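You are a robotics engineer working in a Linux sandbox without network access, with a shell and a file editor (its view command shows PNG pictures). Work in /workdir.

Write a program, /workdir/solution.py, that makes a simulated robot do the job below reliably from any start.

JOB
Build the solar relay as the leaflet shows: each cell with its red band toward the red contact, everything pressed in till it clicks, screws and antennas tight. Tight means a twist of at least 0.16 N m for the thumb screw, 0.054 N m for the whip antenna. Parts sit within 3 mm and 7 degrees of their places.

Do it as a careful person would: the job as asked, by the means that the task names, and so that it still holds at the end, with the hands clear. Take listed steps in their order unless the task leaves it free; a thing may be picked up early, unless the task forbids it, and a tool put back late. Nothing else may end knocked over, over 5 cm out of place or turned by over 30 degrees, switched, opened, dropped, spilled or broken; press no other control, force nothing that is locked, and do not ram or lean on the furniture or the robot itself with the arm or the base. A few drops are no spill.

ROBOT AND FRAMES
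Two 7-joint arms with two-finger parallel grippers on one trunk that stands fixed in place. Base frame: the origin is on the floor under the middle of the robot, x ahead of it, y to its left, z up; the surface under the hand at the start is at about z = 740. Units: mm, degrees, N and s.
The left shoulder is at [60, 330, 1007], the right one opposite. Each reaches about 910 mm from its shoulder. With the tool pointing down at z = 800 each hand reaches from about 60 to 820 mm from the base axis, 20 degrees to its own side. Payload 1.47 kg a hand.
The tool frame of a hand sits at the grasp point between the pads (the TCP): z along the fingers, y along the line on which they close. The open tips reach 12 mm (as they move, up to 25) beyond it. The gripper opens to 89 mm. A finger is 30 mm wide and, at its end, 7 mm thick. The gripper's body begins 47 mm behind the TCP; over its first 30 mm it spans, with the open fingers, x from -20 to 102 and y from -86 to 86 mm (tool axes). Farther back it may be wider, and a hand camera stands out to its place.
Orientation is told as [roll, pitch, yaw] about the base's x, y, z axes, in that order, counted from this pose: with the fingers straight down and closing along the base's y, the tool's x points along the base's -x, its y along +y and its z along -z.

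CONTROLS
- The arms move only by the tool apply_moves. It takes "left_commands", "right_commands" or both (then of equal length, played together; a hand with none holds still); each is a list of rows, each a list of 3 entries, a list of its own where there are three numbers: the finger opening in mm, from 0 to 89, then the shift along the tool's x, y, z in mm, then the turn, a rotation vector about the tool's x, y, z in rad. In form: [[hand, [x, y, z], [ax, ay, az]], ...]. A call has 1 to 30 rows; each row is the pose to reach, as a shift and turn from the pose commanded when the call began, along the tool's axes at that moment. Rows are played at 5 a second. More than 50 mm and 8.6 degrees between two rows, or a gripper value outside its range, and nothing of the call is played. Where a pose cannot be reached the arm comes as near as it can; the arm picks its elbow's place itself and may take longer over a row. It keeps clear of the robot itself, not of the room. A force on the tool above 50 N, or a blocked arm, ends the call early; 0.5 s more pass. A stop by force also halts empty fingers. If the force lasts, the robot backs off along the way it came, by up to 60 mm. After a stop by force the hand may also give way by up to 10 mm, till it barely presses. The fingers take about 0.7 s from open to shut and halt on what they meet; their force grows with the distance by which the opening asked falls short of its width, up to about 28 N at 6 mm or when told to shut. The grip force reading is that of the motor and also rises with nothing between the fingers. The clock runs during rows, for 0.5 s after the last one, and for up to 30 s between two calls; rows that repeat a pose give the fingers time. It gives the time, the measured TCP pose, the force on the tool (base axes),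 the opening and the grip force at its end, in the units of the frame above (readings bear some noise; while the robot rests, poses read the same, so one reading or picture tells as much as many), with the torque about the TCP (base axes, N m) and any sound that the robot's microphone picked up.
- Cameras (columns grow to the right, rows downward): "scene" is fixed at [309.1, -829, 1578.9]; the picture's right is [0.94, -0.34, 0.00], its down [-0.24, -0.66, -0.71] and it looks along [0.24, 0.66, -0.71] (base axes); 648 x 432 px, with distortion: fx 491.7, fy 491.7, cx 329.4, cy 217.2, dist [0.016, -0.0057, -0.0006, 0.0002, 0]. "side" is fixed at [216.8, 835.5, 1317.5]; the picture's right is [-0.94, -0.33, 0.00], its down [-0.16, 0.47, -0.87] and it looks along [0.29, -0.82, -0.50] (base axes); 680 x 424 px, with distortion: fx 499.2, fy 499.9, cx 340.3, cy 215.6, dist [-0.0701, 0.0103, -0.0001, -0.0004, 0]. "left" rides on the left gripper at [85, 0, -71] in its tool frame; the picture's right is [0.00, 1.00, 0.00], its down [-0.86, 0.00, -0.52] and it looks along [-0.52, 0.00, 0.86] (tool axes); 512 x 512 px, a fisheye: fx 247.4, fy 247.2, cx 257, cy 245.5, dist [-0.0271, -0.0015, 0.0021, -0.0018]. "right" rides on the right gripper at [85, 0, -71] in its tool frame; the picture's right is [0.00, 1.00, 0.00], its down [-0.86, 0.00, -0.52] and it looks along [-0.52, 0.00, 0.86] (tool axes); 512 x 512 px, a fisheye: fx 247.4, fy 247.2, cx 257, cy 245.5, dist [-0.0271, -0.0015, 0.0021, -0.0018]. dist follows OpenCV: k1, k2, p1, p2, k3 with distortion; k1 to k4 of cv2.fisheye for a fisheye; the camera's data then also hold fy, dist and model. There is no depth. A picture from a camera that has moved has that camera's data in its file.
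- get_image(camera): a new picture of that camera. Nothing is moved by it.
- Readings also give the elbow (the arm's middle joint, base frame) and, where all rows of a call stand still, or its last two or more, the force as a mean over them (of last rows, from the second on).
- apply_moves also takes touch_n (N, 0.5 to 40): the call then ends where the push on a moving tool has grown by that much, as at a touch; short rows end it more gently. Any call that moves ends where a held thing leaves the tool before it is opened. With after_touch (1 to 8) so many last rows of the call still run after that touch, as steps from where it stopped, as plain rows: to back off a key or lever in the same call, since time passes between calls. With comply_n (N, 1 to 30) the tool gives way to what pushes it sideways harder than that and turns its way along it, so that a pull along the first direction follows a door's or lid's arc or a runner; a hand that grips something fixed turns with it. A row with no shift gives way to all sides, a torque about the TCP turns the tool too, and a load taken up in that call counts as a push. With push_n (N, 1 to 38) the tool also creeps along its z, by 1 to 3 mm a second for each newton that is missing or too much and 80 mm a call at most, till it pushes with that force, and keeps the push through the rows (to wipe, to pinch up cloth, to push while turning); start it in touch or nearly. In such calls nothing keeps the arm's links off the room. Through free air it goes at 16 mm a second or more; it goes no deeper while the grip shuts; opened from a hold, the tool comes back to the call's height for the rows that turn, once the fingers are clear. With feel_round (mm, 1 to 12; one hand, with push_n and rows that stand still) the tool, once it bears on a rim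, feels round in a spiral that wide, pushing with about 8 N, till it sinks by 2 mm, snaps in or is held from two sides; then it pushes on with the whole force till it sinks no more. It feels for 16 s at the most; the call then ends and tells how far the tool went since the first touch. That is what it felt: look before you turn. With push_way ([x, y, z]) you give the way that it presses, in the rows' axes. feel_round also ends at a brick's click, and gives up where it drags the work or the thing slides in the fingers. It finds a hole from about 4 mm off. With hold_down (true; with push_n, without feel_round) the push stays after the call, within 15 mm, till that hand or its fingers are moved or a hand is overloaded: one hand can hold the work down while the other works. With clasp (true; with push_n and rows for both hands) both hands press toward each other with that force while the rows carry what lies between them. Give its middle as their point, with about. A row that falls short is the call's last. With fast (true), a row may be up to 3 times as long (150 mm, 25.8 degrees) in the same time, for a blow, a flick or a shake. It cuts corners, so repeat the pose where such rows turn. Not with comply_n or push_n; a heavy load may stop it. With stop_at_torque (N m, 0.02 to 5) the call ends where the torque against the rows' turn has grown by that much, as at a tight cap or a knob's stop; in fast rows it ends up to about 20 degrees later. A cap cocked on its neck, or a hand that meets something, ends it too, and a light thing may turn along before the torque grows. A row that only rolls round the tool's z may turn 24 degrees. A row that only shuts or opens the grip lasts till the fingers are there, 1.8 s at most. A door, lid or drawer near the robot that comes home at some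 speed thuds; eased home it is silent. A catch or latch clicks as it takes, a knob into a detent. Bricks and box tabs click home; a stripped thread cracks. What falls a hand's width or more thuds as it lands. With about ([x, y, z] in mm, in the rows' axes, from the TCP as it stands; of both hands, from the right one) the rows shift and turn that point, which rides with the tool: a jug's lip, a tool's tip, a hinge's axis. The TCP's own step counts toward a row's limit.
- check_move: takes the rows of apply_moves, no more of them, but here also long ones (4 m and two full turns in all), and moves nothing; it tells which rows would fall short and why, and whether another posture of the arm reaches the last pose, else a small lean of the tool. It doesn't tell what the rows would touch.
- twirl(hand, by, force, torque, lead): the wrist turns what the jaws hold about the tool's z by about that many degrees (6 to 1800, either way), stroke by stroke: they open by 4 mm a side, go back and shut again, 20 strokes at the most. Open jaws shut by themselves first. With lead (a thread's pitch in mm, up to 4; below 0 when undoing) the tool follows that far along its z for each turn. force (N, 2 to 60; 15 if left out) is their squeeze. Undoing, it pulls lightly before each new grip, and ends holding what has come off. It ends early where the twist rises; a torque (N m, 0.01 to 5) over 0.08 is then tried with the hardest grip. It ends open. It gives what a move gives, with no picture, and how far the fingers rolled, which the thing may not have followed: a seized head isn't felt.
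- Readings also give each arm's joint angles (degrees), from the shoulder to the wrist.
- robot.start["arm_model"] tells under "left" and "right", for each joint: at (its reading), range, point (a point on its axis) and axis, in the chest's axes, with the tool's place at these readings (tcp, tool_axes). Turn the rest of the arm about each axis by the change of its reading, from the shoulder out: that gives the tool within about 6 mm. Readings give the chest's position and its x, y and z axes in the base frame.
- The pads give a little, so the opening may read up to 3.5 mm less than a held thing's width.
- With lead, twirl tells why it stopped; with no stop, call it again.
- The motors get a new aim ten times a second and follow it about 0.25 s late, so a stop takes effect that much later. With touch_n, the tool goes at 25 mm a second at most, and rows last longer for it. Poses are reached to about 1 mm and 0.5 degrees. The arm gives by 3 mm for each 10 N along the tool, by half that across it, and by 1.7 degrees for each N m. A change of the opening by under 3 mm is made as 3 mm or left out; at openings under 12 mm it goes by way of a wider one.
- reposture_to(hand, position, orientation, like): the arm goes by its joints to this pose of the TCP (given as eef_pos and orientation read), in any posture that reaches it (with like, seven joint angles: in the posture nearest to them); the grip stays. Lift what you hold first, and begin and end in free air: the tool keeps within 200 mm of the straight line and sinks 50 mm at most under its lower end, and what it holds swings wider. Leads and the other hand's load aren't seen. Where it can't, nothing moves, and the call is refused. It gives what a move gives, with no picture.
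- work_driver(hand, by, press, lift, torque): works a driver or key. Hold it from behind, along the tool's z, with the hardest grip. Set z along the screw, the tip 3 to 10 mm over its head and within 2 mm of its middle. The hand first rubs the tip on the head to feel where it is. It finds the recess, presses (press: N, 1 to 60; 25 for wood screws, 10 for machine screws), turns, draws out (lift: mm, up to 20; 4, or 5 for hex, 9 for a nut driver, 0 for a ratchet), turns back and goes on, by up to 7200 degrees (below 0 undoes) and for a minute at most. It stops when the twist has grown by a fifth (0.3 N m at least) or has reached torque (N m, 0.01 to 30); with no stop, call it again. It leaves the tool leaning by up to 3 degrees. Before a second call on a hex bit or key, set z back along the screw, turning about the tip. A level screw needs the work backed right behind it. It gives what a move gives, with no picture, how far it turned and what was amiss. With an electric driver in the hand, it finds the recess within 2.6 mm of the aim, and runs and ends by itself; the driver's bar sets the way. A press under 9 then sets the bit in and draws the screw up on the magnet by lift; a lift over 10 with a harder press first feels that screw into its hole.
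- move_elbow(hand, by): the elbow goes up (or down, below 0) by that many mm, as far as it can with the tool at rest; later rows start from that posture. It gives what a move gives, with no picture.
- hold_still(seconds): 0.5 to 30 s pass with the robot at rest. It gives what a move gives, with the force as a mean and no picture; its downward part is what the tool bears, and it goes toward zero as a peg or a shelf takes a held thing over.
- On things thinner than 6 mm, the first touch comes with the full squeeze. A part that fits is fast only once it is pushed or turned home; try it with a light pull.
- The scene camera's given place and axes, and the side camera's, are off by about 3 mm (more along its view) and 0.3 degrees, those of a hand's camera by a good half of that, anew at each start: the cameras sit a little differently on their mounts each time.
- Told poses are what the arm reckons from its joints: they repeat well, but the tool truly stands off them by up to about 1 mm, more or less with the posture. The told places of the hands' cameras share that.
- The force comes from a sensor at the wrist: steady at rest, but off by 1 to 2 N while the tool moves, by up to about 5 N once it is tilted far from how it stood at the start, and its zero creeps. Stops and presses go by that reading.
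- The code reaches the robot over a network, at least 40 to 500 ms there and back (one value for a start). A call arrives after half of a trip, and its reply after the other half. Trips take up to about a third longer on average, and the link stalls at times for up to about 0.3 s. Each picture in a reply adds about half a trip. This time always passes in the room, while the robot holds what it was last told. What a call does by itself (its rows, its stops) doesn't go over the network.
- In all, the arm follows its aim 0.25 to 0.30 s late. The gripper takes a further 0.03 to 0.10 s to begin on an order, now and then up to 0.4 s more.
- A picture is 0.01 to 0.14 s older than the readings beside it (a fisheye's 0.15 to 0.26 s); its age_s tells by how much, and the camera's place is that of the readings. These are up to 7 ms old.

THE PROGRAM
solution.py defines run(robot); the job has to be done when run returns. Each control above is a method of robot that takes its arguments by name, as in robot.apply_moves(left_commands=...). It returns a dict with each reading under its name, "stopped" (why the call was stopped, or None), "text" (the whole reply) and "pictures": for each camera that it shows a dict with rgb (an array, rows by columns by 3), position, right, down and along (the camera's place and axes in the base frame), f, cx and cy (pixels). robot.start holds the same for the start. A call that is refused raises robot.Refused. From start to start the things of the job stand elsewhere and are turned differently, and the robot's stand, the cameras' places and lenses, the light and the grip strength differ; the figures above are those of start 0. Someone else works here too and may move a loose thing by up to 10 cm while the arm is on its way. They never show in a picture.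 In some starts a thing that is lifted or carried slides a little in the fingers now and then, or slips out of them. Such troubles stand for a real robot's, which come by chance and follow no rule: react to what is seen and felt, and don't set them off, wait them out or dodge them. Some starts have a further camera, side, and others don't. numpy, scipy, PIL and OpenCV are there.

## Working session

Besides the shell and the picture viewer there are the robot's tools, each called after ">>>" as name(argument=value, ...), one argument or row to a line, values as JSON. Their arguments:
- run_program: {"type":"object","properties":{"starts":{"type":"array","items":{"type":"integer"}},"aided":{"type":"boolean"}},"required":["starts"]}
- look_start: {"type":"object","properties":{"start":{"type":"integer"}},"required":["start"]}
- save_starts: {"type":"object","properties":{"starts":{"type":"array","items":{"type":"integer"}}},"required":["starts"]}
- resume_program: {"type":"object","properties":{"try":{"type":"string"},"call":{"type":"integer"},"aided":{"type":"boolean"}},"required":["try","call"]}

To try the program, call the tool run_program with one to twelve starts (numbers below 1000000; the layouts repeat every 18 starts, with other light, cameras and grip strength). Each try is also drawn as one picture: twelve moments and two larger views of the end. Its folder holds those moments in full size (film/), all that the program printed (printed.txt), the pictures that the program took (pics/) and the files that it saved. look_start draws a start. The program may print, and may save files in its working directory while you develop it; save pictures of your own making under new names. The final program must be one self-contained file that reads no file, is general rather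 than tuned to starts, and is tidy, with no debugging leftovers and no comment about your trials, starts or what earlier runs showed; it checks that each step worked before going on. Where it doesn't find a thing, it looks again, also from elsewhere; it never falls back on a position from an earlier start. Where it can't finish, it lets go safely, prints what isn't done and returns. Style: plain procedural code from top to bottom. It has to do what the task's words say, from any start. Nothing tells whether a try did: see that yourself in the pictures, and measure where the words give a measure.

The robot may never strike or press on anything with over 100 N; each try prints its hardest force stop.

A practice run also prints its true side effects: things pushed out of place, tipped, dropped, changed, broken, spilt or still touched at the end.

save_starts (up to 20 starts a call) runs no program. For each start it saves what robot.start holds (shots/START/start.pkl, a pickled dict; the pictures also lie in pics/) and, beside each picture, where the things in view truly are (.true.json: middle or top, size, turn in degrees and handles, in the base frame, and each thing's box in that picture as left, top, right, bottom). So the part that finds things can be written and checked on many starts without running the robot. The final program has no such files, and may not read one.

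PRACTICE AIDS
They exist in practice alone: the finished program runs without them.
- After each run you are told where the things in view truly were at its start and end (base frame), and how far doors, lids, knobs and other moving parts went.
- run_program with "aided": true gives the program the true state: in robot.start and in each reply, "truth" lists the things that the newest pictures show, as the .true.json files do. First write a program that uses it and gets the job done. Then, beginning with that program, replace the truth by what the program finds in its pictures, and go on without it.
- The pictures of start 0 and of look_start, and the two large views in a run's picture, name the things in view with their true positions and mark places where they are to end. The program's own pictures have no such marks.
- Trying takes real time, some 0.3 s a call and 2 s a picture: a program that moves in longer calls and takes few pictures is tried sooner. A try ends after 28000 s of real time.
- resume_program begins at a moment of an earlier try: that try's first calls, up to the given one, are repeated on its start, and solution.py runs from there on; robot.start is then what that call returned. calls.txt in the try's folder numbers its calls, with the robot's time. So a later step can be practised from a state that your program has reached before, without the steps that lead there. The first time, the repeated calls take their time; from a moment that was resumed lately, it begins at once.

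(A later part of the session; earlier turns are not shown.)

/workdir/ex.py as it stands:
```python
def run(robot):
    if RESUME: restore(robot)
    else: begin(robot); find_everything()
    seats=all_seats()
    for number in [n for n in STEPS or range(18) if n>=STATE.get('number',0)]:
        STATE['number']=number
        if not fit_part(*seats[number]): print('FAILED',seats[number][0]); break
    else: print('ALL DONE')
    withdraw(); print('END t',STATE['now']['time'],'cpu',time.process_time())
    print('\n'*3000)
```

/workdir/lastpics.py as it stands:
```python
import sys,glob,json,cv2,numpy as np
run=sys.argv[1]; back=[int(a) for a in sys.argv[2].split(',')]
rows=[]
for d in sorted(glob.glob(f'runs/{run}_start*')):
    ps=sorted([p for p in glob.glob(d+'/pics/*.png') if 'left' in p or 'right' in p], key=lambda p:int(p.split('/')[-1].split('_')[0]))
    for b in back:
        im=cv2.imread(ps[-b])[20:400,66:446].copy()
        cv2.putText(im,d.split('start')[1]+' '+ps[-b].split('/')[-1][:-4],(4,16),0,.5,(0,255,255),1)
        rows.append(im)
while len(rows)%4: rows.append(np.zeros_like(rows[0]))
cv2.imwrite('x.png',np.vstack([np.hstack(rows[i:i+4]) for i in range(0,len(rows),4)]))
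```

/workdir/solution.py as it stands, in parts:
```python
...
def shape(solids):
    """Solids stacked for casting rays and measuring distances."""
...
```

View /workdir/x.png

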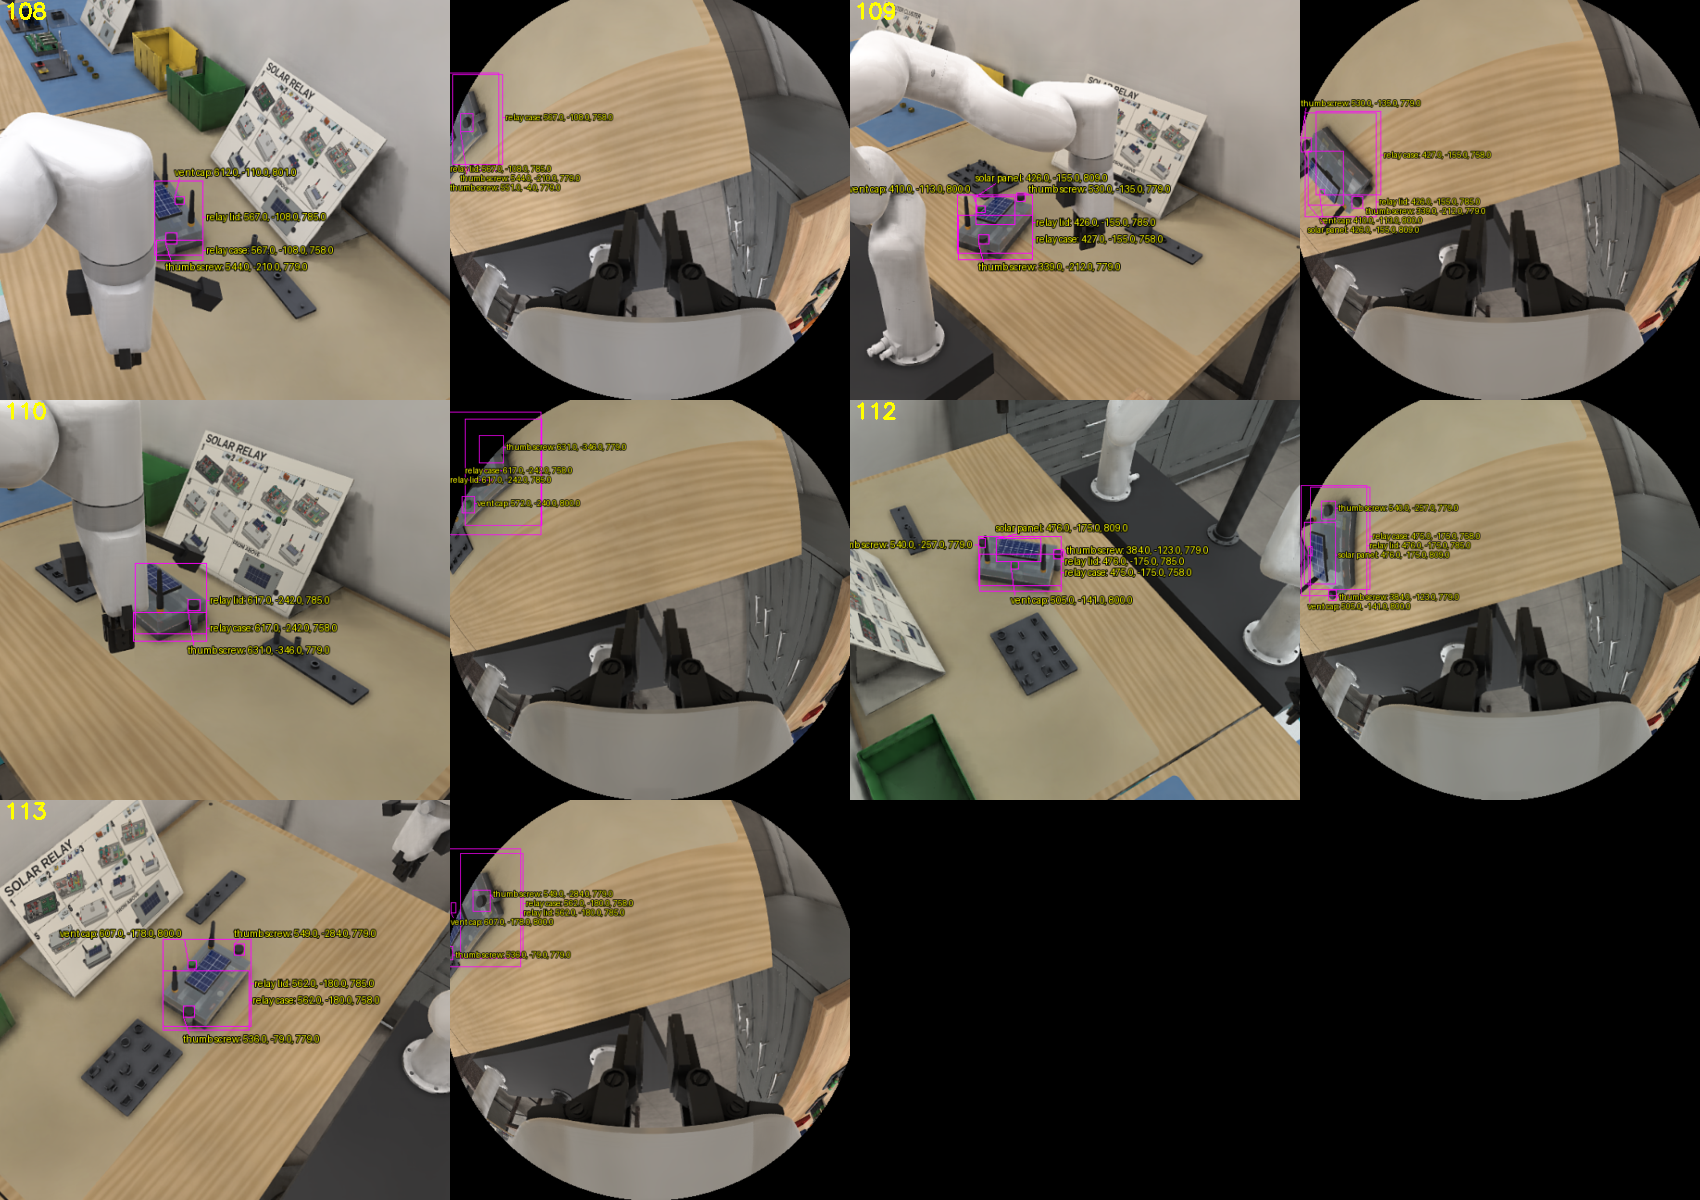

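>>> run_program(
  starts=[114,115,116,117,1234],
)

```text
start 114: the program ran to its end; ended at 1437 s after 596 calls; force stops 0; side effects: none; picture: runs/039_start114/film.png
truly, at the start (base frame, mm): relay case middle [608.0, -204.0, 758.0], turned -88.0 degrees; drying capsule middle [451.0, 300.0, 755.0], turned -11.0 degrees; drying capsule middle [468.0, -180.0, 755.0], turned 155.0 degrees; relay lid middle [515.0, -457.0, 765.0], turned -79.0 degrees; radio module middle [753.0, -16.0, 749.0], turned 112.0 degrees; position module middle [510.0, 27.0, 755.0], turned -177.0 degrees; charger module middle [639.0, 233.0, 750.0], turned -119.0 degrees; sensor module middle [617.0, -23.0, 756.0], turned 46.0 degrees; lithium cell middle [494.0, -95.0, 749.0], turned 162.0 degrees; lithium cell middle [417.0, -245.0, 749.0], turned -69.0 degrees; fuse middle [386.0, -142.0, 743.0], turned -179.0 degrees; cell keeper middle [414.0, 157.0, 746.0], turned -28.0 degrees; cell keeper middle [407.0, -30.0, 746.0], turned -150.0 degrees; thumb screw middle [736.0, -225.0, 751.0], turned -168.0 degrees; thumb screw middle [720.0, -152.0, 751.0], turned -169.0 degrees; vent cap middle [848.0, -476.0, 749.0], turned 146.0 degrees
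truly, at the end (base frame, mm): relay case middle [602.0, -203.0, 758.0], turned -88.0 degrees; drying capsule middle [557.0, -193.0, 759.0], turned 134.0 degrees; drying capsule middle [646.0, -189.0, 759.0], turned -31.0 degrees; relay lid middle [602.0, -202.0, 785.0], turned -88.0 degrees; radio module middle [629.0, -223.0, 758.0], turned -87.0 degrees; position module middle [630.0, -267.0, 758.0], turned -88.0 degrees; charger module middle [577.0, -226.0, 758.0], turned -88.0 degrees; sensor module middle [579.0, -270.0, 758.0], turned -88.0 degrees; lithium cell middle [601.0, -173.0, 757.0], turned -88.0 degrees; lithium cell middle [599.0, -135.0, 757.0], turned -88.0 degrees; fuse middle [552.0, -156.0, 762.0], turned 92.0 degrees; cell keeper middle [622.0, -153.0, 773.0], turned 92.0 degrees; cell keeper middle [578.0, -155.0, 773.0], turned -88.0 degrees; thumb screw middle [586.0, -306.0, 779.0], turned -174.0 degrees; thumb screw middle [578.0, -100.0, 779.0], turned -170.0 degrees; vent cap middle [646.0, -200.0, 800.0], turned 120.0 degrees
Fitted: radio
Fitted: position
Fitted: charger
Fitted: sensor
Fitted: fuse
Fitted: cell
Fitted: cell
Fitted: capsule
Fitted: capsule
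Fitted: keeper
Fitted: keeper
Fitted: lid
Fitted: screw
Fitted: screw
Fitted: panel
Fitted: vent
Fitted: antenna
Fitted: antenna
The relay is built.

start 115: the program ran to its end; ended at 1358 s after 571 calls; force stops 0; side effects: none; picture: runs/039_start115/film.png
truly, at the start (base frame, mm): relay case middle [603.0, -202.0, 758.0], turned -97.0 degrees; drying capsule middle [593.0, 279.0, 755.0], turned 101.0 degrees; drying capsule middle [683.0, 58.0, 755.0], turned 57.0 degrees; relay lid middle [610.0, -522.0, 765.0], turned 87.0 degrees; radio module middle [408.0, -198.0, 749.0], turned 15.0 degrees; position module middle [519.0, -45.0, 755.0], turned -46.0 degrees; charger module middle [496.0, 264.0, 750.0], turned -124.0 degrees; sensor module middle [709.0, -44.0, 750.0], turned 87.0 degrees; lithium cell middle [766.0, 132.0, 749.0], turned -97.0 degrees; lithium cell middle [325.0, 119.0, 749.0], turned 120.0 degrees; fuse middle [702.0, 160.0, 743.0], turned -96.0 degrees; cell keeper middle [730.0, 58.0, 746.0], turned 112.0 degrees; cell keeper middle [618.0, 208.0, 746.0], turned 73.0 degrees; thumb screw middle [747.0, -268.0, 751.0], turned 89.0 degrees; thumb screw middle [741.0, -339.0, 757.0], turned -134.0 degrees; vent cap middle [413.0, -400.0, 749.0], turned 9.0 degrees
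truly, at the end (base frame, mm): relay case middle [601.0, -201.0, 758.0], turned -99.0 degrees; drying capsule middle [559.0, -183.0, 759.0], turned 106.0 degrees; drying capsule middle [646.0, -197.0, 759.0], turned -92.0 degrees; relay lid middle [601.0, -201.0, 785.0], turned -99.0 degrees; radio module middle [623.0, -226.0, 758.0], turned -99.0 degrees; position module middle [616.0, -270.0, 758.0], turned -99.0 degrees; charger module middle [572.0, -218.0, 758.0], turned -99.0 degrees; sensor module middle [565.0, -262.0, 758.0], turned -99.0 degrees; lithium cell middle [611.0, -134.0, 757.0], turned -99.0 degrees; lithium cell middle [605.0, -171.0, 757.0], turned -99.0 degrees; fuse middle [561.0, -145.0, 762.0], turned 82.0 degrees; cell keeper middle [587.0, -149.0, 773.0], turned 81.0 degrees; cell keeper middle [630.0, -156.0, 773.0], turned 81.0 degrees; thumb screw middle [597.0, -96.0, 779.0], turned -45.0 degrees; thumb screw middle [565.0, -299.0, 779.0], turned 145.0 degrees; vent cap middle [645.0, -208.0, 800.0], turned 109.0 degrees
Fitted: radio
Fitted: position
Fitted: charger
Fitted: sensor
Fitted: fuse
Fitted: cell
Fitted: cell
Fitted: capsule
Fitted: capsule
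Fitted: keeper
Fitted: keeper
Fitted: lid
Fitted: screw
Fitted: screw
Trouble: the panel0 is not where it was
Fitted: panel
Fitted: vent
Fitted: antenna
Fitted: antenna
The relay is built.

start 116: the program ran to its end; ended at 1590 s after 675 calls; force stops 0; side effects: none; picture: runs/039_start116/film.png
truly, at the start (base frame, mm): relay case middle [660.0, -274.0, 758.0], turned -178.0 degrees; drying capsule middle [418.0, 59.0, 755.0], turned 74.0 degrees; drying capsule middle [515.0, -93.0, 761.0], turned 85.0 degrees; relay lid middle [503.0, -550.0, 765.0], turned -25.0 degrees; radio module middle [496.0, -183.0, 752.0], turned -87.0 degrees; position module middle [728.0, 149.0, 749.0], turned 79.0 degrees; charger module middle [735.0, -155.0, 750.0], turned -91.0 degrees; sensor module middle [581.0, -393.0, 750.0], turned 146.0 degrees; lithium cell middle [651.0, -19.0, 749.0], turned 62.0 degrees; lithium cell middle [485.0, 52.0, 749.0], turned -94.0 degrees; fuse middle [434.0, -148.0, 749.0], turned 74.0 degrees; cell keeper middle [592.0, 28.0, 746.0], turned 91.0 degrees; cell keeper middle [511.0, 184.0, 746.0], turned -52.0 degrees; thumb screw middle [710.0, -386.0, 751.0], turned 155.0 degrees; thumb screw middle [796.0, -567.0, 751.0], turned -96.0 degrees; vent cap middle [662.0, -456.0, 749.0], turned -103.0 degrees
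truly, at the end (base frame, mm): relay case middle [656.0, -270.0, 758.0], turned -180.0 degrees; drying capsule middle [666.0, -225.0, 759.0], turned 80.0 degrees; drying capsule middle [667.0, -313.0, 759.0], turned 144.0 degrees; relay lid middle [656.0, -269.0, 785.0], turned -180.0 degrees; radio module middle [634.0, -296.0, 758.0], turned -180.0 degrees; position module middle [590.0, -296.0, 758.0], turned -180.0 degrees; charger module middle [634.0, -244.0, 758.0], turned -180.0 degrees; sensor module middle [590.0, -244.0, 758.0], turned -180.0 degrees; lithium cell middle [724.0, -269.0, 757.0], turned -180.0 degrees; lithium cell middle [686.0, -269.0, 757.0], turned -180.0 degrees; fuse middle [704.0, -221.0, 762.0], turned 180.0 degrees; cell keeper middle [705.0, -291.0, 773.0], turned -180.0 degrees; cell keeper middle [705.0, -247.0, 773.0], turned 0.0 degrees; thumb screw middle [553.0, -250.0, 779.0], turned 23.0 degrees; thumb screw middle [759.0, -249.0, 779.0], turned 178.0 degrees; vent cap middle [656.0, -314.0, 800.0], turned -73.0 degrees
Trouble: the radio0 slipped out of the fingers
Fitted: radio
Fitted: position
Fitted: charger
Fitted: sensor
Fitted: fuse
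Fitted: cell
Fitted: cell
Fitted: capsule
Fitted: capsule
Trouble: the keeper0 slipped out of the fingers
Fitted: keeper
Fitted: keeper
Fitted: lid
Fitted: screw
Fitted: screw
Fitted: panel
Fitted: vent
Fitted: antenna
Fitted: antenna
The relay is built.

start 117: the program ran to its end; ended at 1568 s after 530 calls; force stops 0; side effects: none; picture: runs/039_start117/film.png
truly, at the start (base frame, mm): relay case middle [504.0, -182.0, 758.0], turned 179.0 degrees; drying capsule middle [650.0, -61.0, 755.0], turned 59.0 degrees; drying capsule middle [706.0, -199.0, 755.0], turned 18.0 degrees; relay lid middle [408.0, -407.0, 765.0], turned -74.0 degrees; radio module middle [689.0, 184.0, 749.0], turned 56.0 degrees; position module middle [780.0, 151.0, 749.0], turned 106.0 degrees; charger module middle [756.0, 86.0, 750.0], turned 26.0 degrees; sensor module middle [605.0, 290.0, 750.0], turned -95.0 degrees; lithium cell middle [703.0, -40.0, 749.0], turned -150.0 degrees; lithium cell middle [575.0, 219.0, 753.0], turned -169.0 degrees; fuse middle [436.0, -79.0, 743.0], turned -81.0 degrees; cell keeper middle [545.0, -51.0, 746.0], turned -174.0 degrees; cell keeper middle [446.0, 263.0, 746.0], turned 62.0 degrees; thumb screw middle [730.0, -272.0, 751.0], turned 20.0 degrees; thumb screw middle [724.0, -577.0, 751.0], turned -103.0 degrees; vent cap middle [643.0, -284.0, 749.0], turned 86.0 degrees
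truly, at the end (base frame, mm): relay case middle [501.0, -182.0, 758.0], turned 178.0 degrees; drying capsule middle [510.0, -227.0, 759.0], turned -158.0 degrees; drying capsule middle [513.0, -138.0, 759.0], turned -3.0 degrees; relay lid middle [501.0, -182.0, 785.0], turned 178.0 degrees; radio module middle [478.0, -207.0, 758.0], turned 179.0 degrees; position module middle [434.0, -206.0, 758.0], turned 179.0 degrees; charger module middle [480.0, -155.0, 758.0], turned 178.0 degrees; sensor module middle [436.0, -154.0, 758.0], turned 178.0 degrees; lithium cell middle [531.0, -183.0, 757.0], turned 179.0 degrees; lithium cell middle [569.0, -184.0, 757.0], turned 178.0 degrees; cell keeper middle [549.0, -205.0, 773.0], turned 178.0 degrees; cell keeper middle [550.0, -161.0, 773.0], turned -2.0 degrees; thumb screw middle [604.0, -165.0, 779.0], turned -111.0 degrees; thumb screw middle [398.0, -159.0, 779.0], turned -116.0 degrees; vent cap middle [500.0, -227.0, 800.0], turned 81.0 degrees; solar panel middle [501.0, -182.0, 809.0], turned 178.0 degrees
Fitted: radio
Fitted: position
Fitted: charger
Fitted: sensor
Fitted: fuse
Fitted: cell
Fitted: cell
Fitted: capsule
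Fitted: capsule
Fitted: keeper
Fitted: keeper
Fitted: lid
Fitted: screw
Fitted: screw
Fitted: panel
Fitted: vent
Fitted: antenna
Fitted: antenna
The relay is built.

start 1234: the program ran to its end; ended at 1450 s after 571 calls; force stops 0; side effects: none; picture: runs/039_start1234/film.png
truly, at the start (base frame, mm): relay case middle [476.0, -280.0, 758.0], turned -160.0 degrees; drying capsule middle [597.0, -409.0, 755.0], turned 8.0 degrees; drying capsule middle [557.0, -163.0, 755.0], turned 8.0 degrees; relay lid middle [544.0, -538.0, 765.0], turned -14.0 degrees; radio module middle [421.0, 84.0, 749.0], turned 176.0 degrees; position module middle [363.0, -65.0, 749.0], turned 47.0 degrees; charger module middle [620.0, 165.0, 750.0], turned -76.0 degrees; sensor module middle [644.0, -359.0, 750.0], turned -118.0 degrees; lithium cell middle [735.0, -133.0, 749.0], turned -112.0 degrees; lithium cell middle [352.0, 117.0, 749.0], turned -17.0 degrees; fuse middle [666.0, 78.0, 743.0], turned -21.0 degrees; cell keeper middle [522.0, 157.0, 746.0], turned -52.0 degrees; cell keeper middle [441.0, 180.0, 746.0], turned -10.0 degrees; thumb screw middle [660.0, -189.0, 751.0], turned -117.0 degrees; thumb screw middle [756.0, -243.0, 751.0], turned 116.0 degrees; vent cap middle [677.0, -289.0, 749.0], turned -4.0 degrees
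truly, at the end (base frame, mm): relay case middle [468.0, -282.0, 758.0], turned -160.0 degrees; drying capsule middle [463.0, -236.0, 759.0], turned 147.0 degrees; drying capsule middle [493.0, -319.0, 759.0], turned -172.0 degrees; relay lid middle [468.0, -282.0, 785.0], turned -160.0 degrees; radio module middle [456.0, -314.0, 758.0], turned -160.0 degrees; position module middle [415.0, -329.0, 758.0], turned -160.0 degrees; charger module middle [438.0, -265.0, 758.0], turned -160.0 degrees; sensor module middle [397.0, -281.0, 758.0], turned -159.0 degrees; lithium cell middle [531.0, -258.0, 757.0], turned -160.0 degrees; lithium cell middle [496.0, -272.0, 757.0], turned -159.0 degrees; fuse middle [497.0, -220.0, 762.0], turned -160.0 degrees; cell keeper middle [521.0, -286.0, 773.0], turned -159.0 degrees; cell keeper middle [506.0, -244.0, 773.0], turned -160.0 degrees; thumb screw middle [557.0, -227.0, 779.0], turned 117.0 degrees; thumb screw middle [364.0, -299.0, 779.0], turned -60.0 degrees; vent cap middle [483.0, -324.0, 800.0], turned 61.0 degrees
Fitted: radio
Fitted: position
Fitted: charger
Fitted: sensor
Trouble: the fuse0 is not where it was
Fitted: fuse
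Fitted: cell
Fitted: cell
Fitted: capsule
Fitted: capsule
Fitted: keeper
Fitted: keeper
Fitted: lid
Fitted: screw
Fitted: screw
Trouble: there is no clear way
Trouble: there is no clear way
Fitted: panel
Fitted: vent
Fitted: antenna
Fitted: antenna
The relay is built.
```

>>> save_starts(
  starts=[114,115,116,117,1234],
)

```text
shots/114: start.pkl, pics/000_scene.true.json, pics/000_right.true.json, pics/000_left.true.json, pics/000_side.true.json
shots/115: start.pkl, pics/000_scene.true.json, pics/000_right.true.json, pics/000_left.true.json, pics/000_side.true.json
shots/116: start.pkl, pics/000_scene.true.json, pics/000_right.true.json, pics/000_left.true.json, pics/000_side.true.json
shots/117: start.pkl, pics/000_scene.true.json, pics/000_right.true.json, pics/000_left.true.json, pics/000_side.true.json
shots/1234: start.pkl, pics/000_scene.true.json, pics/000_right.true.json, pics/000_left.true.json, pics/000_side.true.json
```

```bash
cd /workdir; export OMP_NUM_THREADS=1; python3 polar.py 039 && cp x.png p.png; python3 lastpics.py 039 2 && python3 -c "
import cv2,numpy as np
a,b=cv2.imread('p.png'),cv2.imread('x.png'); cv2.imwrite('x.png',np.vstack([a,cv2.resize(b,(a.shape[1],b.shape[0]))]))"; grep -n "no clear way" solution.py; sed -n '/^def confirm/,$p' solution.py
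```

```text
967:    raise Trouble("there is no clear way")
def confirm(thing, hand):
    """Looks whether a part has stayed at its seat; in doubt, from two more sides."""
    poses = np.array([shift(*step) @ thing["pose"] for step in itertools.product(np.arange(-3, 3.1), repeat=3)])

    def shows(views):
        return rate(thing, [evidence(view, thing, thing["pose"]) for view in views], poses).max() > 0.4

    if not shows([look(hand)]) and not shows(look_closely(thing, thing["pose"])):
        lose(thing, "has not stayed at its seat")


def build_in(thing, seat):
    """Makes a part that is home one thing with the case."""
    case, solids = STATE["things"]["case0"], model(STATE["things"]["case0"])["solids"]
    if thing["kind"] == "lid":
        solids = [solid for solid in solids if (np.abs(solid["top"][:, :2]).max(0) > (94, 59)).any()]
    case.update(kind="case with " + thing["name"], parts=case["parts"] + [(thing["kind"], seat)])
    STATE["models"][case["kind"]] = model_of(solids + [moved(solid, seat) for solid in model(thing)["solids"]])
    del STATE["things"][thing["name"]]


def recover():
    """Takes the hands up out of the work, and has them set down what they hold."""
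    for hand in HANDS:
        if not STATE["aside"][hand]:
            lift_out(hand, 30)
    for hand in HANDS:
        thing = held(hand)
        if thing is not None:
            where(STATE["things"]["case0"])
            lay_down(thing)
            thing.update(last=thing["pose"], pose=None)


def snapped_in(thing, seat):
    """Whether a push fit has gone home unheard: it lies in its seat, and held fast when it was pulled at."""
    if "stuck" not in thing or thing["kind"] in TWISTS or thing["kind"] in LOOSE_FITS:
        return False
    home = where(STATE["things"]["case0"]) @ seat
    return math.dist(*(carry(pose, model(thing)["middle"]) for pose in (thing["stuck"], home))) < 3


def fit_part(kind, seat):
    """Fits one part of a kind; tells whether that worked within some tries."""
    for attempt in range(10):
        try:
            if attempt:
                recover()
            thing = next(thing for thing in STATE["things"].values() if thing["kind"] == kind)
            if not snapped_in(thing, seat):
                turned = take_up(thing, seat)
                hand = (screw_in if kind in TWISTS else push_in)(thing, turned, insert(thing, turned))
                confirm(thing, hand)
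            build_in(thing, seat)
            return True
        except Trouble as trouble:
            print("Trouble:", trouble)
    return False


# ---------------------------------------------------------------- the job

def begin(robot):
    STATE.update(robot=robot, now=dict(robot.start), heard="", things={}, failed=[], grip=dict.fromkeys(HANDS, 89.0),
                 aside=dict.fromkeys(HANDS, False), tare=dict.fromkeys(HANDS, np.zeros(3)),
                 mounts=dict.fromkeys(HANDS, MOUNT), casts=dict.fromkeys(HANDS, np.ones(3, np.float32)),
                 tables=colour_tables(), models=all_models())
    read_arms(robot.start)


def withdraw():
    """Leaves the hands empty and clear of the work, and of where lost things were last seen."""
    for thing in STATE["things"].values():
        if thing["pose"] is None:
            thing["pose"] = thing.get("last")
    for _ in range(3):
        try:
            recover()
            for hand in HANDS:
                if not STATE["aside"][hand]:
                    park(hand)
            return
        except Trouble as trouble:
            print("Trouble:", trouble)


def run(robot):
    begin(robot)
    to_do = all_seats()
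    try:
        find_everything()
        while to_do and fit_part(*to_do[0]):
            print("Fitted:", to_do.pop(0)[0])
    except Trouble as trouble:
        print("Trouble:", trouble)
    withdraw()
    print("Not done: " + ", ".join(kind for kind, _ in to_do) if to_do else "The relay is built.")
```

View /workdir/x.png

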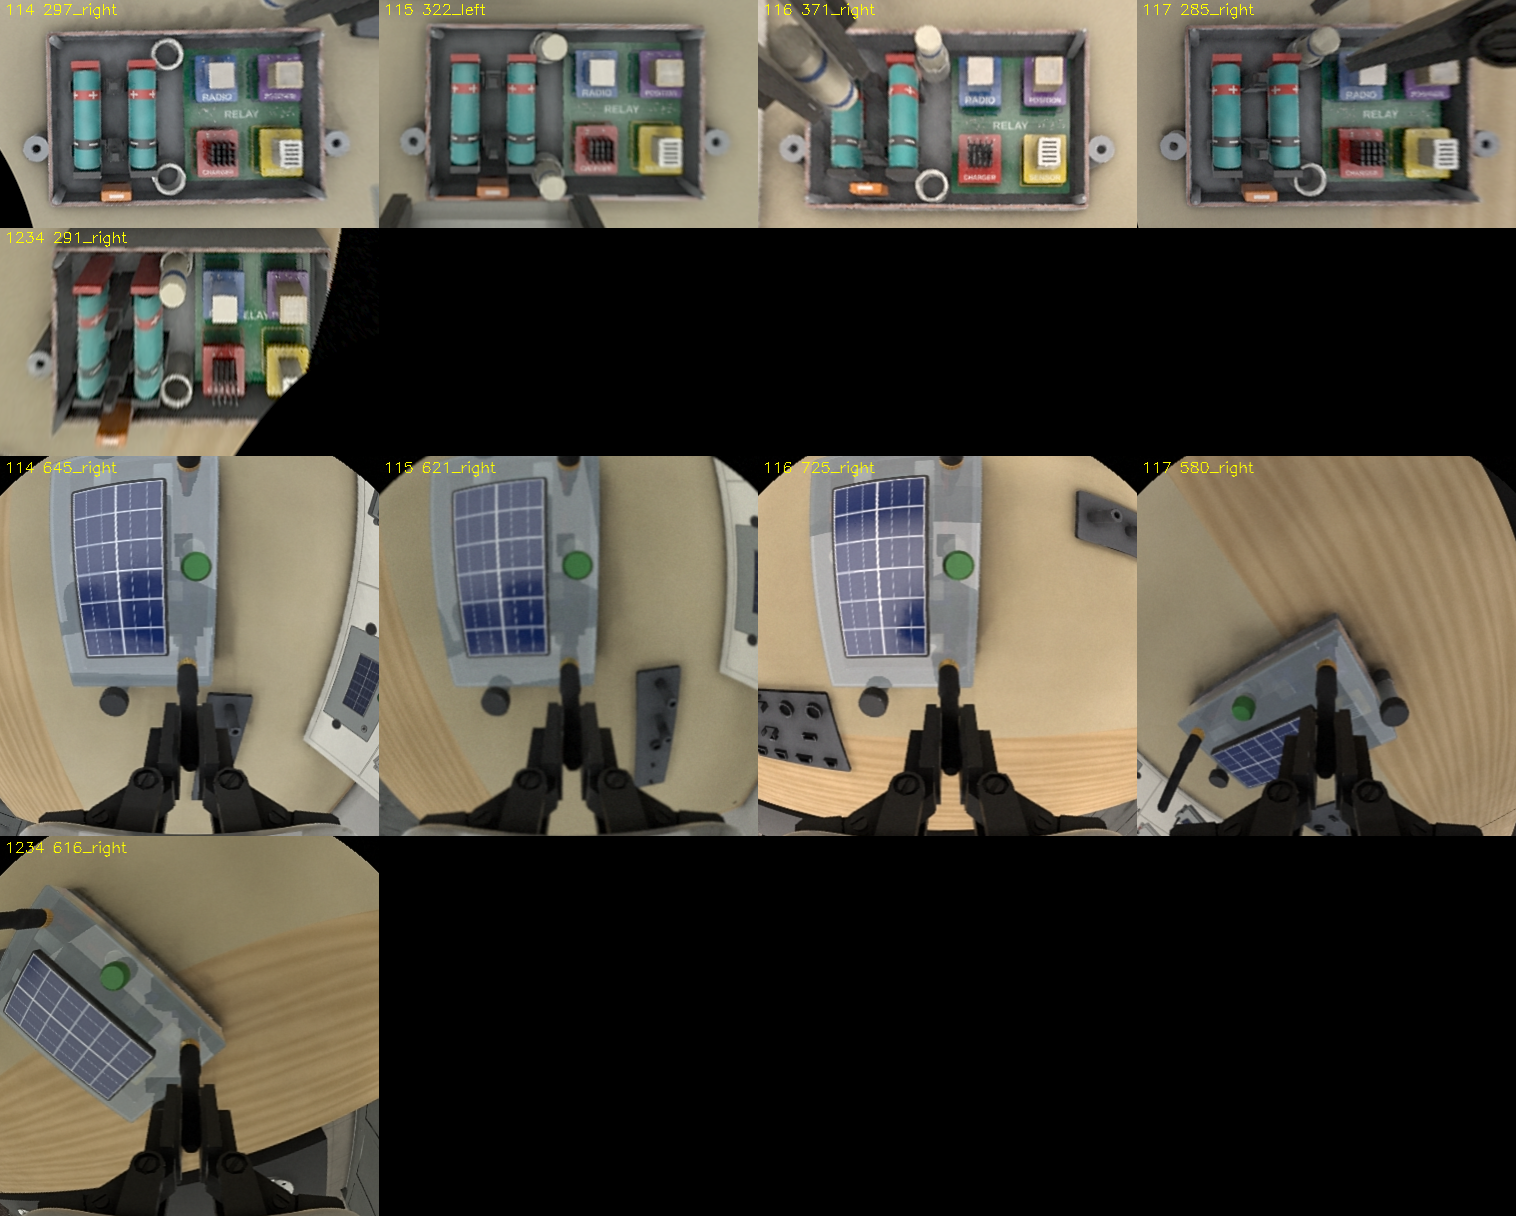

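```bash
cd /workdir; sed -n 880,1010p solution.py
```

```text
    if reply["stopped"]:
        raise Trouble("a move was stopped: " + reply["stopped"])


def settle(hand, goal):
    for _ in range(3):
        length, angle = apart(tool(hand), goal)
        if length < 0.7 and angle < 0.4:
            return
        glide(hand, goal, step=15)
    if apart(tool(hand), goal)[0] > 2.5:
        raise Trouble("the arm falls short of its goal")


def set_grip(hand, width):
    STATE["grip"][hand] = float(width)
    order("apply_moves", **{hand + "_commands": [[float(width), [0, 0, 0], [0, 0, 0]]]})


def swing(hand, pose, joints, halvings=3):
    """Goes to a pose along a straight line in joint angles; in stages, if the arc is wide or the robot refuses it."""
    now = np.array(STATE["now"][hand + "_joint angles"])
    places = chain(hand, np.linspace(now, joints, 20))[0][:, :3, 3]
    bulge = np.linalg.norm(places - np.linspace(places[0], places[-1], 20), axis=1).max()
    if bulge < 170 and places[:, 2].min() > places[[0, -1], 2].min() - 40:
        angles = Rotation.from_matrix((pose @ DOWN)[:3, :3]).as_euler("xyz", degrees=True)
        with contextlib.suppress(Refusal):
            reply = order("reposture_to", hand=hand, position=pose[:3, 3].tolist(), orientation=angles.tolist(),
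                          like=joints.tolist())
            check_load(hand)
            if reply["stopped"]:
                raise Trouble("a swing was stopped: " + reply["stopped"])
            return
    if not halvings:
        return glide(hand, pose)
    halfway = (now + joints) / 2
    swing(hand, chain(hand, halfway[None])[0][0], halfway, halvings - 1)
    swing(hand, pose, joints, halvings - 1)


def ways_out(hand, pose, maps, points):
    """Poses above and nearer to the shoulder that a straight move reaches: pose, joint angles, detour."""
    inward = (STATE["arms"][hand]["point"][0] - pose[:3, 3]) * [1, 1, 0]
    spare = max(np.linalg.norm(inward) - 380, 0)
    steps = [(0, 0), (20, 0), (45, 0), (75, 0), (110, 0), (45, 40), (80, 70), (130, 60), (130, 170), (190, 260)]
    poses = [shift(*(rise * UP + min(pull, spare) * unit(inward))) @ pose for rise, pull in steps]
    joints, costs = postures(hand, poses)
    least = min(headroom(maps[1], pose, points)[0] - 1, 8)
    return [(end, angles, rise + pull / 2) for end, angles, cost, (rise, pull) in zip(poses, joints, costs, steps)
            if np.isfinite(cost) and headroom(maps[1], between(pose, end, 20), points).min() > least]


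def swing_is_clear(hand, start, end, maps, points):
    joints = np.linspace(start, end, 50)
    return headroom(maps[2], chain(hand, joints)[0], points).min() > 18 and arm_room(maps, hand, joints).min() > 15


def travel(hand, goal):
    """Takes the tool to a pose in free air, passing over everything no higher than is needed."""
    for other in HANDS:
        if other != hand and not STATE["aside"][other]:
            park(other)
    STATE["aside"][hand] = False
    go_over(hand, goal)


def go_over(hand, goal):
    maps, points = relief(standing()), travel_points(hand)
    here, now = tool(hand), np.array(STATE["now"][hand + "_joint angles"])
    ends = ways_out(hand, goal, maps, points)
    if not ends:
        raise Trouble("a pose is out of reach")
    least = min(headroom(maps[1], [here, goal], points).min() - 1, 10)
    if (np.abs(ends[0][1] - now).max() < 25 and apart(here, goal)[0] < 160
            and headroom(maps[1], between(here, goal, 25), points).min() > least):
        return glide(hand, goal)
    starts = ways_out(hand, here, maps, points)
    followed = solve(hand, [start for start, _, _ in starts], seeds=[now] * len(starts))[0] if starts else []
    starts = [(start, angles, detour) for (start, _, detour), angles in zip(starts, followed)] + [(here, now, 1)]
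    for start, end in sorted(itertools.product(starts, ends), key=lambda pair: pair[0][2] + pair[1][2]):
        if swing_is_clear(hand, start[1], end[1], maps, points):
            if start[2] > 1:
                glide(hand, start[0])
            swing(hand, *end[:2])
            if end[2] > 0:
                glide(hand, goal, step=25)
            return
    raise Trouble("there is no clear way")


def park(hand):
    side = 1 if hand == "left" else -1
    go_over(hand, shift(*PARKED * (1, side, 1)) @ turn("z", 180 + side * 20) @ DOWN)
    STATE["aside"][hand] = True


# ---------------------------------------------------------------- looking

def view_from(hand, picture):
    view = {key: picture[key] for key in ("f", "fy", "cx", "cy", "dist")}
    view.update(side=hand, tool=tool(hand), opening=opening(hand), camera=tool(hand) @ STATE["mounts"][hand],
                hand=(hand_shape(opening(hand)), tool(hand)), rgb=picture["rgb"],
                loads=[(held(side), tool(side) @ held(side)["hold"]) for side in HANDS if held(side) is not None])
    balance(view)
    return view


def balance(view):
    """Takes the camera's colour cast out of a picture and brings the table in it to the usual brightness."""
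    view["image"] = (view["rgb"] * STATE["casts"][view["side"]]).astype(np.float32)
    some = view["image"][10:350:4, 30:480:4].reshape(-1, 3) + 1
    red, green, blue = some.T
    table = green[(np.abs(red / green - 1.11) < 0.09) & (np.abs(blue / green - 0.81) < 0.07) & (green > 60)]
    if len(table) > 200:
        view["image"] *= 160 / float(np.percentile(table, 60))


def find_cast(hand, views):
    """Finds a camera's colour cast from the mat, which covers the far half of the table."""
    spots = np.array(list(itertools.product(range(600, 780, 12), range(-600, 300, 12), [TABLE])))
    colours = []
    for view in views:
        points = carry(inverse(view["camera"]), spots)
        points = points[framed(view, pixels(view, points)) & ~covered(view, points, [view["hand"]])]
        if len(points):
            colours.append(sample(view["rgb"], pixels(view, points)) + 1.0)
    colours = np.concatenate(colours)
    STATE["casts"][hand] = np.divide(COLOURS["mat"][0], 156) / np.median(colours / colours[:, 1:2], 0)
    for view in views:
        balance(view)
```

```bash
cd /workdir; n=$(grep -n twirl runs/039_start1234/calls.txt | awk -F: '{print $1}' | tr '\n' ' '); echo $n; awk '$1>=425 && $1<=500 {printf "%s@%s:%s ", $1,$2,$4}' runs/039_start1234/calls.txt
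```

```text
383 384 431 432 537 564 565
425@910.5:apply_moves 426@913.2:reposture_to 427@915.0:reposture_to 428@916.9:reposture_to 429@918.2:apply_moves 430@919.0:apply_moves 431@980.7:twirl 432@1057.7:twirl 433@1059.3:apply_moves 434@1060.0:get_image 435@1064.5:apply_moves 436@1068.0:reposture_to 437@1068.7:get_image 438@1071.1:apply_moves 439@1071.7:get_image 440@1073.9:apply_moves 441@1074.8:apply_moves 442@1075.7:apply_moves 443@1078.2:apply_moves 444@1079.8:apply_moves 445@1081.2:apply_moves 446@1082.9:apply_moves 447@1084.7:apply_moves 448@1086.7:apply_moves 449@1090.2:reposture_to 450@1094.2:reposture_to 451@1097.0:apply_moves 452@1099.8:apply_moves 453@1100.9:apply_moves 454@1102.0:apply_moves 455@1105.5:reposture_to 456@1109.4:reposture_to 457@1110.1:get_image 458@1112.2:apply_moves 459@1112.8:get_image 460@1116.8:apply_moves 461@1120.4:reposture_to 462@1123.2:reposture_to 463@1125.2:reposture_to 464@1125.9:get_image 465@1128.1:apply_moves 466@1128.8:get_image 467@1131.0:apply_moves 468@1131.9:apply_moves 469@1133.5:apply_moves 470@1135.2:apply_moves 471@1136.5:apply_moves 472@1139.5:reposture_to 473@1140.2:get_image 474@1142.8:apply_moves 475@1143.5:get_image 476@1145.2:apply_moves 477@1146.8:apply_moves 478@1147.7:apply_moves 479@1149.3:apply_moves 480@1151.4:apply_moves 481@1153.5:apply_moves 482@1155.6:apply_moves 483@1157.7:apply_moves 484@1159.8:apply_moves 485@1161.9:apply_moves 486@1163.4:apply_moves 487@1164.8:apply_moves 488@1166.3:apply_moves 489@1168.8:apply_moves 490@1170.8:apply_moves 491@1172.9:apply_moves 492@1175.0:apply_moves 493@1177.1:apply_moves 494@1178.4:apply_moves 495@1179.1:get_image 496@1183.0:apply_moves 497@1184.8:reposture_to 498@1185.5:get_image 499@1186.7:apply_moves 500@1187.3:get_image 
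```

```bash
cd /workdir; cat dev.py | head -90; cat rb.sh build.sh; grep -n "^def " solution.py | awk -F'[:( ]' '{printf "%s:%s ", $1,$3}'
```

```text
import pickle, time
RESUME=None
KIND={'relay case':'case','drying capsule':'capsule','relay lid':'lid','radio module':'radio','position module':'position','charger module':'charger','sensor module':'sensor','lithium cell':'cell','fuse':'fuse','cell keeper':'keeper','thumb screw':'screw','vent cap':'vent','solar panel':'panel','whip antenna':'antenna'}
def truthpose(t):
    k=KIND[t['name']]; m=STATE['models'][k]; R=turn('z',t['yaw'])
    if k=='cell': R=R@turn('x',-90)
    elif t['tilt']>60: R=R@(turn('x',90) if k=='fuse' else turn('y',-90))
    return shift(*t['centre'])@R@shift(*-m['middle'])
def six(T):
    s=untwist(T); return np.r_[s[:3],np.degrees(s[3:])].round(1)
def moved_by(thing,a,b):
    c=shift(*carry(a,model(thing)['middle'])); return six(inverse(c)@b@inverse(a)@c)
def error_of(th):
    if th['name']=='case0': th=dict(th,kind='case')
    c=[t for t in STATE['now'].get('truth') or [] if KIND.get(t['name'])==th['kind']]
    if not c or th['pose'] is None: return ''
    t=min(c,key=lambda t:np.linalg.norm(middle(th)-t['centre'])); P=truthpose(t)
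    return f"ERR {short(middle(th)-t['centre'])} {min(apart(th['pose']@s,P)[1] for s in spins(th['kind'])):.0f} tilt {t['tilt']}"
def short(x): return ' '.join(f'{v:.1f}'.replace('-0.0','0.0').removesuffix('.0') for v in x).join('[]') if isinstance(x,(np.ndarray,list)) else f'{x:.2f}' if isinstance(x,float) else str(x)
def note(tag,*a): print('  ',tag,f"#{STATE.get('n')}",*map(short,a))
def odd(r):
    return [l for l in r['text'].split('\n') if not l.startswith(('left_','right_','chest','time','taken','stops so far')) and 'joints allow' not in l]
def wrap(f):
    old=globals()[f.__name__[1:]]; globals()['old'+f.__name__]=old; globals()[f.__name__[1:]]=lambda *a,**k: f(old,*a,**k)
@wrap
def _order(old,control,**a):
    try: r=old(control,**a)
    except Trouble as e:
        print('     REFUSED',str(e)[:200],short(a.get('like')),'from',*[short(STATE['now'][h+'_joint angles']) for h in HANDS if h==a.get('hand',h)]); raise
    STATE['calls']=STATE.get('calls',0)+1
    ls=[l for l in odd(r) if 'changed by as much as was asked' not in l]
    if ls: print('     >>',control,*[l.replace('; the commanded pose is now the measured one','').replace("the commanded pose now lies on the row's line, as far along as the tool got",'').replace('(the readings are from after the stop)','') for l in ls])
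    if control=='twirl': rep(a['hand'],'twirled')
    return r
@wrap
def _swing(old,hand,pose,joints,*a):
    try: old(hand,pose,joints,*a)
    finally:
        if np.abs(joints-STATE['now'][hand+'_joint angles']).max()>25: print('     swing wanted',short(joints),'got',short(STATE['now'][hand+'_joint angles']))
@wrap
def _look(old,hand):
    v=old(hand); n=STATE['n']=STATE.get('n',0)+1
    d={k:x for k,x in v.items() if k not in ('hand','image')}; d['cast']=STATE['casts'][hand]; d['things']=STATE['things']; d['truth']=STATE['now'].get('truth'); d['tag']=STATE.get('tag'); d['built']=STATE.get('built'); d['now']={k:x for k,x in STATE['now'].items() if k.startswith(HANDS)}; d['extra']={k:STATE[k] for k in ('mounts','arms','aside','grip')}
    v['n']=n; pickle.dump(d,open(f'view{n:03d}.pkl','wb')); return v
@wrap
def _build_in(old,thing,seat):
    STATE['built']=STATE.get('built',[])+[(dict(thing),seat)]; old(thing,seat); STATE['goal']=None
def rep(h,tag='',ref=None):
    ref=STATE.get('goal') if ref is None else ref
    r=STATE['now']; print('  ',tag,short(r[h+'_eef_pos'] if ref is None else tool(h)[:3,3]-ref[:3,3]),'F',short(force(h)),'open',r[h+'_opening'],'t',r['time'])
@wrap
def _press(old,hand,n,way=-UP,**o): old(hand,n,way,**o); rep(hand,f'press {n:.0f} '+' '.join(o))
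@wrap
def _touch_down(old,hand,goal): r=old(hand,goal); rep(hand,'touch' if r else 'NO touch',STATE.get('goal') if STATE.get('goal') is not None else goal); return r
@wrap
def _plan_carry(old,th,goal):
    STATE['goal']=None; p=old(th,goal); g=p['first']; STATE['tag']=th['name']
    print(th['name'],g['hand'],f"cost {p['cost']:.1f} lean {lean(th['pose']@g['spin']@g['pose']):.0f} w {g['width']} at {short(middle(th))}",'ROUGH' if g.get('rough') else 'STOP' if 'stop' in p else 'PASS' if p['second'] else '','t',STATE['now']['time'],'call',STATE.get('calls'),f'cpu {time.process_time():.0f}'); return p
@wrap
def _search(old,th,views,*a,**k):
    P,s=old(th,views,*a,**k)
    if P is None: note('search',th['name'],'nothing')
    else: note('search',th['name'],s,moved_by(th,th['pose'],min(P@spins(th['kind']),key=lambda q:apart(q,th['pose'])[1])) if th['pose'] is not None else carry(P,model(th)['middle']),'up',P[2,:3],error_of(dict(th,pose=P)))
    return P,s
@wrap
def _set_grip(old,hand,w):
    old(hand,w)
    if w==0: STATE['shut']=opening(hand)
@wrap
def _close_on(old,th,grip,pose,way):
    try: old(th,grip,pose,way)
    finally: rep(grip['hand'],f"shut {STATE.get('shut')}",pose@grip['pose'])
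@wrap
def _check_hold(old,th,view):
    a=th['hold']; old(th,view); note('hold',moved_by(th,a,th['hold']),error_of(dict(th,pose=view['tool']@th['hold'])))
@wrap
def _locate_held(old,th,views):
    P=old(th,views); note('pass',moved_by(th,th['hold'],inverse(tool(th['hand']))@P),error_of(dict(th,pose=P))); return P
@wrap
def _refit_neighbours(old,th,views):
    a={k:t['pose'] for k,t in STATE['things'].items()}; old(th,views)
    c=[f"{k} {short(moved_by(t,a[k],t['pose'])[[0,1,5]])}" for k,t in STATE['things'].items() if t['pose'] is not a[k] and apart(a[k],t['pose'])[0]>1.5]
    if c: note('near',*c)
@wrap
def _locate_case(old,views):
    c=STATE['things']['case0']; a=c['pose']; old(views); note('case',six(inverse(a)@c['pose']),error_of(c))
@wrap
def _line_up(old,th,seat):
#!/bin/bash
# rb.sh "runs/X/check.pkl or empty" STEPS [ex file]
cd /workdir; R=$1 ./build.sh ${3:-ex.py}; echo "STEPS=$2" >> solution.py
#!/bin/bash
# ./build.sh            final program;   [R=runs/X/check_N.pkl] ./build.sh ex.py   with dev helpers and an experiment
cd /workdir
if [ -z "$1" ]; then cat src/*.py > solution.py; else cat src/*.py dev.py "$@" > solution.py; fi
if [ -n "$R" ]; then python -c "import base64,zlib;print('RESUME='+repr(base64.b64encode(zlib.compress(open('$R','rb').read()))))" >> solution.py; fi
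python -m py_compile solution.py && wc -l solution.py
20:in_batches 27:shift 33:turn 39:twist 46:untwist 50:inverse 57:carry 62:carried 67:unit 71:apart 77:heading 81:lifted 85:between 91:lean 101:chain 121:solve 152:within_reach 161:postures 177:read_arms 206:prism 219:box 223:block 227:rod 232:label 236:hole 240:moved 246:shape 257:cast 268:distance 274:spread 279:edges_of 296:skin_of 319:strew 324:facing 332:looks_of 348:model_of 378:wedge 385:module 391:banded 395:case_solids 417:lid_solids 428:tray_solids 438:leaflet_solids 443:room_solids 448:all_solids 474:all_seats 485:rests 499:tips 504:finger_solids 518:hand_boxes 530:hand_shape 534:box_points 542:hand_points 553:all_models 563:colour_tables 577:bins 582:pixels 594:rays 605:sample 611:framed 615:covered 629:outline 653:match_edges 682:misses 687:adjust 699:fit 729:add 735:model 739:middle 743:standing 749:tops_of 755:footprint 767:relief 778:above 784:headroom 790:arm_room 798:held 802:travel_points 822:order 833:tool 839:opening 843:force 847:tare 851:rows_to 861:move 869:check_load 877:glide 884:settle 894:set_grip 899:swing 920:ways_out 932:swing_is_clear 937:travel 946:go_over 970:park 978:view_from 987:balance 997:find_cast 1012:look 1017:calibrate 1029:built_twins 1034:screens 1041:viewpoints 1058:layer 1076:prepare 1092:doubled 1096:evidence 1124:cells_of 1132:rate 1156:on_bench 1160:likely_spots 1185:best_sights 1194:jiggled 1202:climb 1216:pose_at 1237:grounded 1244:fit_thing 1248:underside_shows 1262:way_up 1270:look_alikes 1280:sharpen 1288:trust 1297:in_seat 1307:search 1327:find_furniture 1347:look_at 1360:look_round 1371:survey 1375:find_everything 1400:lose 1405:look_closely 1413:find_again 1431:where 1438:locate 1446:refit_neighbours 1456:locate_case 1466:turned_by 1470:slipped 1478:check_hold 1497:locate_held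 1521:module_pinches 1529:pinches 1549:spins 1559:grasps 1579:crowding 1597:reach_costs 1602:approaches 1620:best_approaches 1626:best_picks 1635:finger_block 1642:sharing 1659:grip_of 1665:endings 1690:free_spots 1703:plan_stopover 1739:rough_frames 1753:rough_grasps 1771:plan_rescue 1792:plan_carry 1813:meeting 1842:along 1846:press 1850:bear 1860:ease 1865:clicked 1869:touch_down 1875:close_on 1897:side_view 1909:lift_out 1920:fetch 1948:hand_over 1967:let_go 1981:put 1992:lay_down 2011:take_up 2033:line_up 2061:height 2065:enter 2093:insert 2103:press_top 2120:push_in 2134:grip_along 2159:screw_in 2178:confirm 2189:build_in 2199:recover 2212:snapped_in 2220:fit_part 2240:begin 2248:withdraw 2264:run 
```

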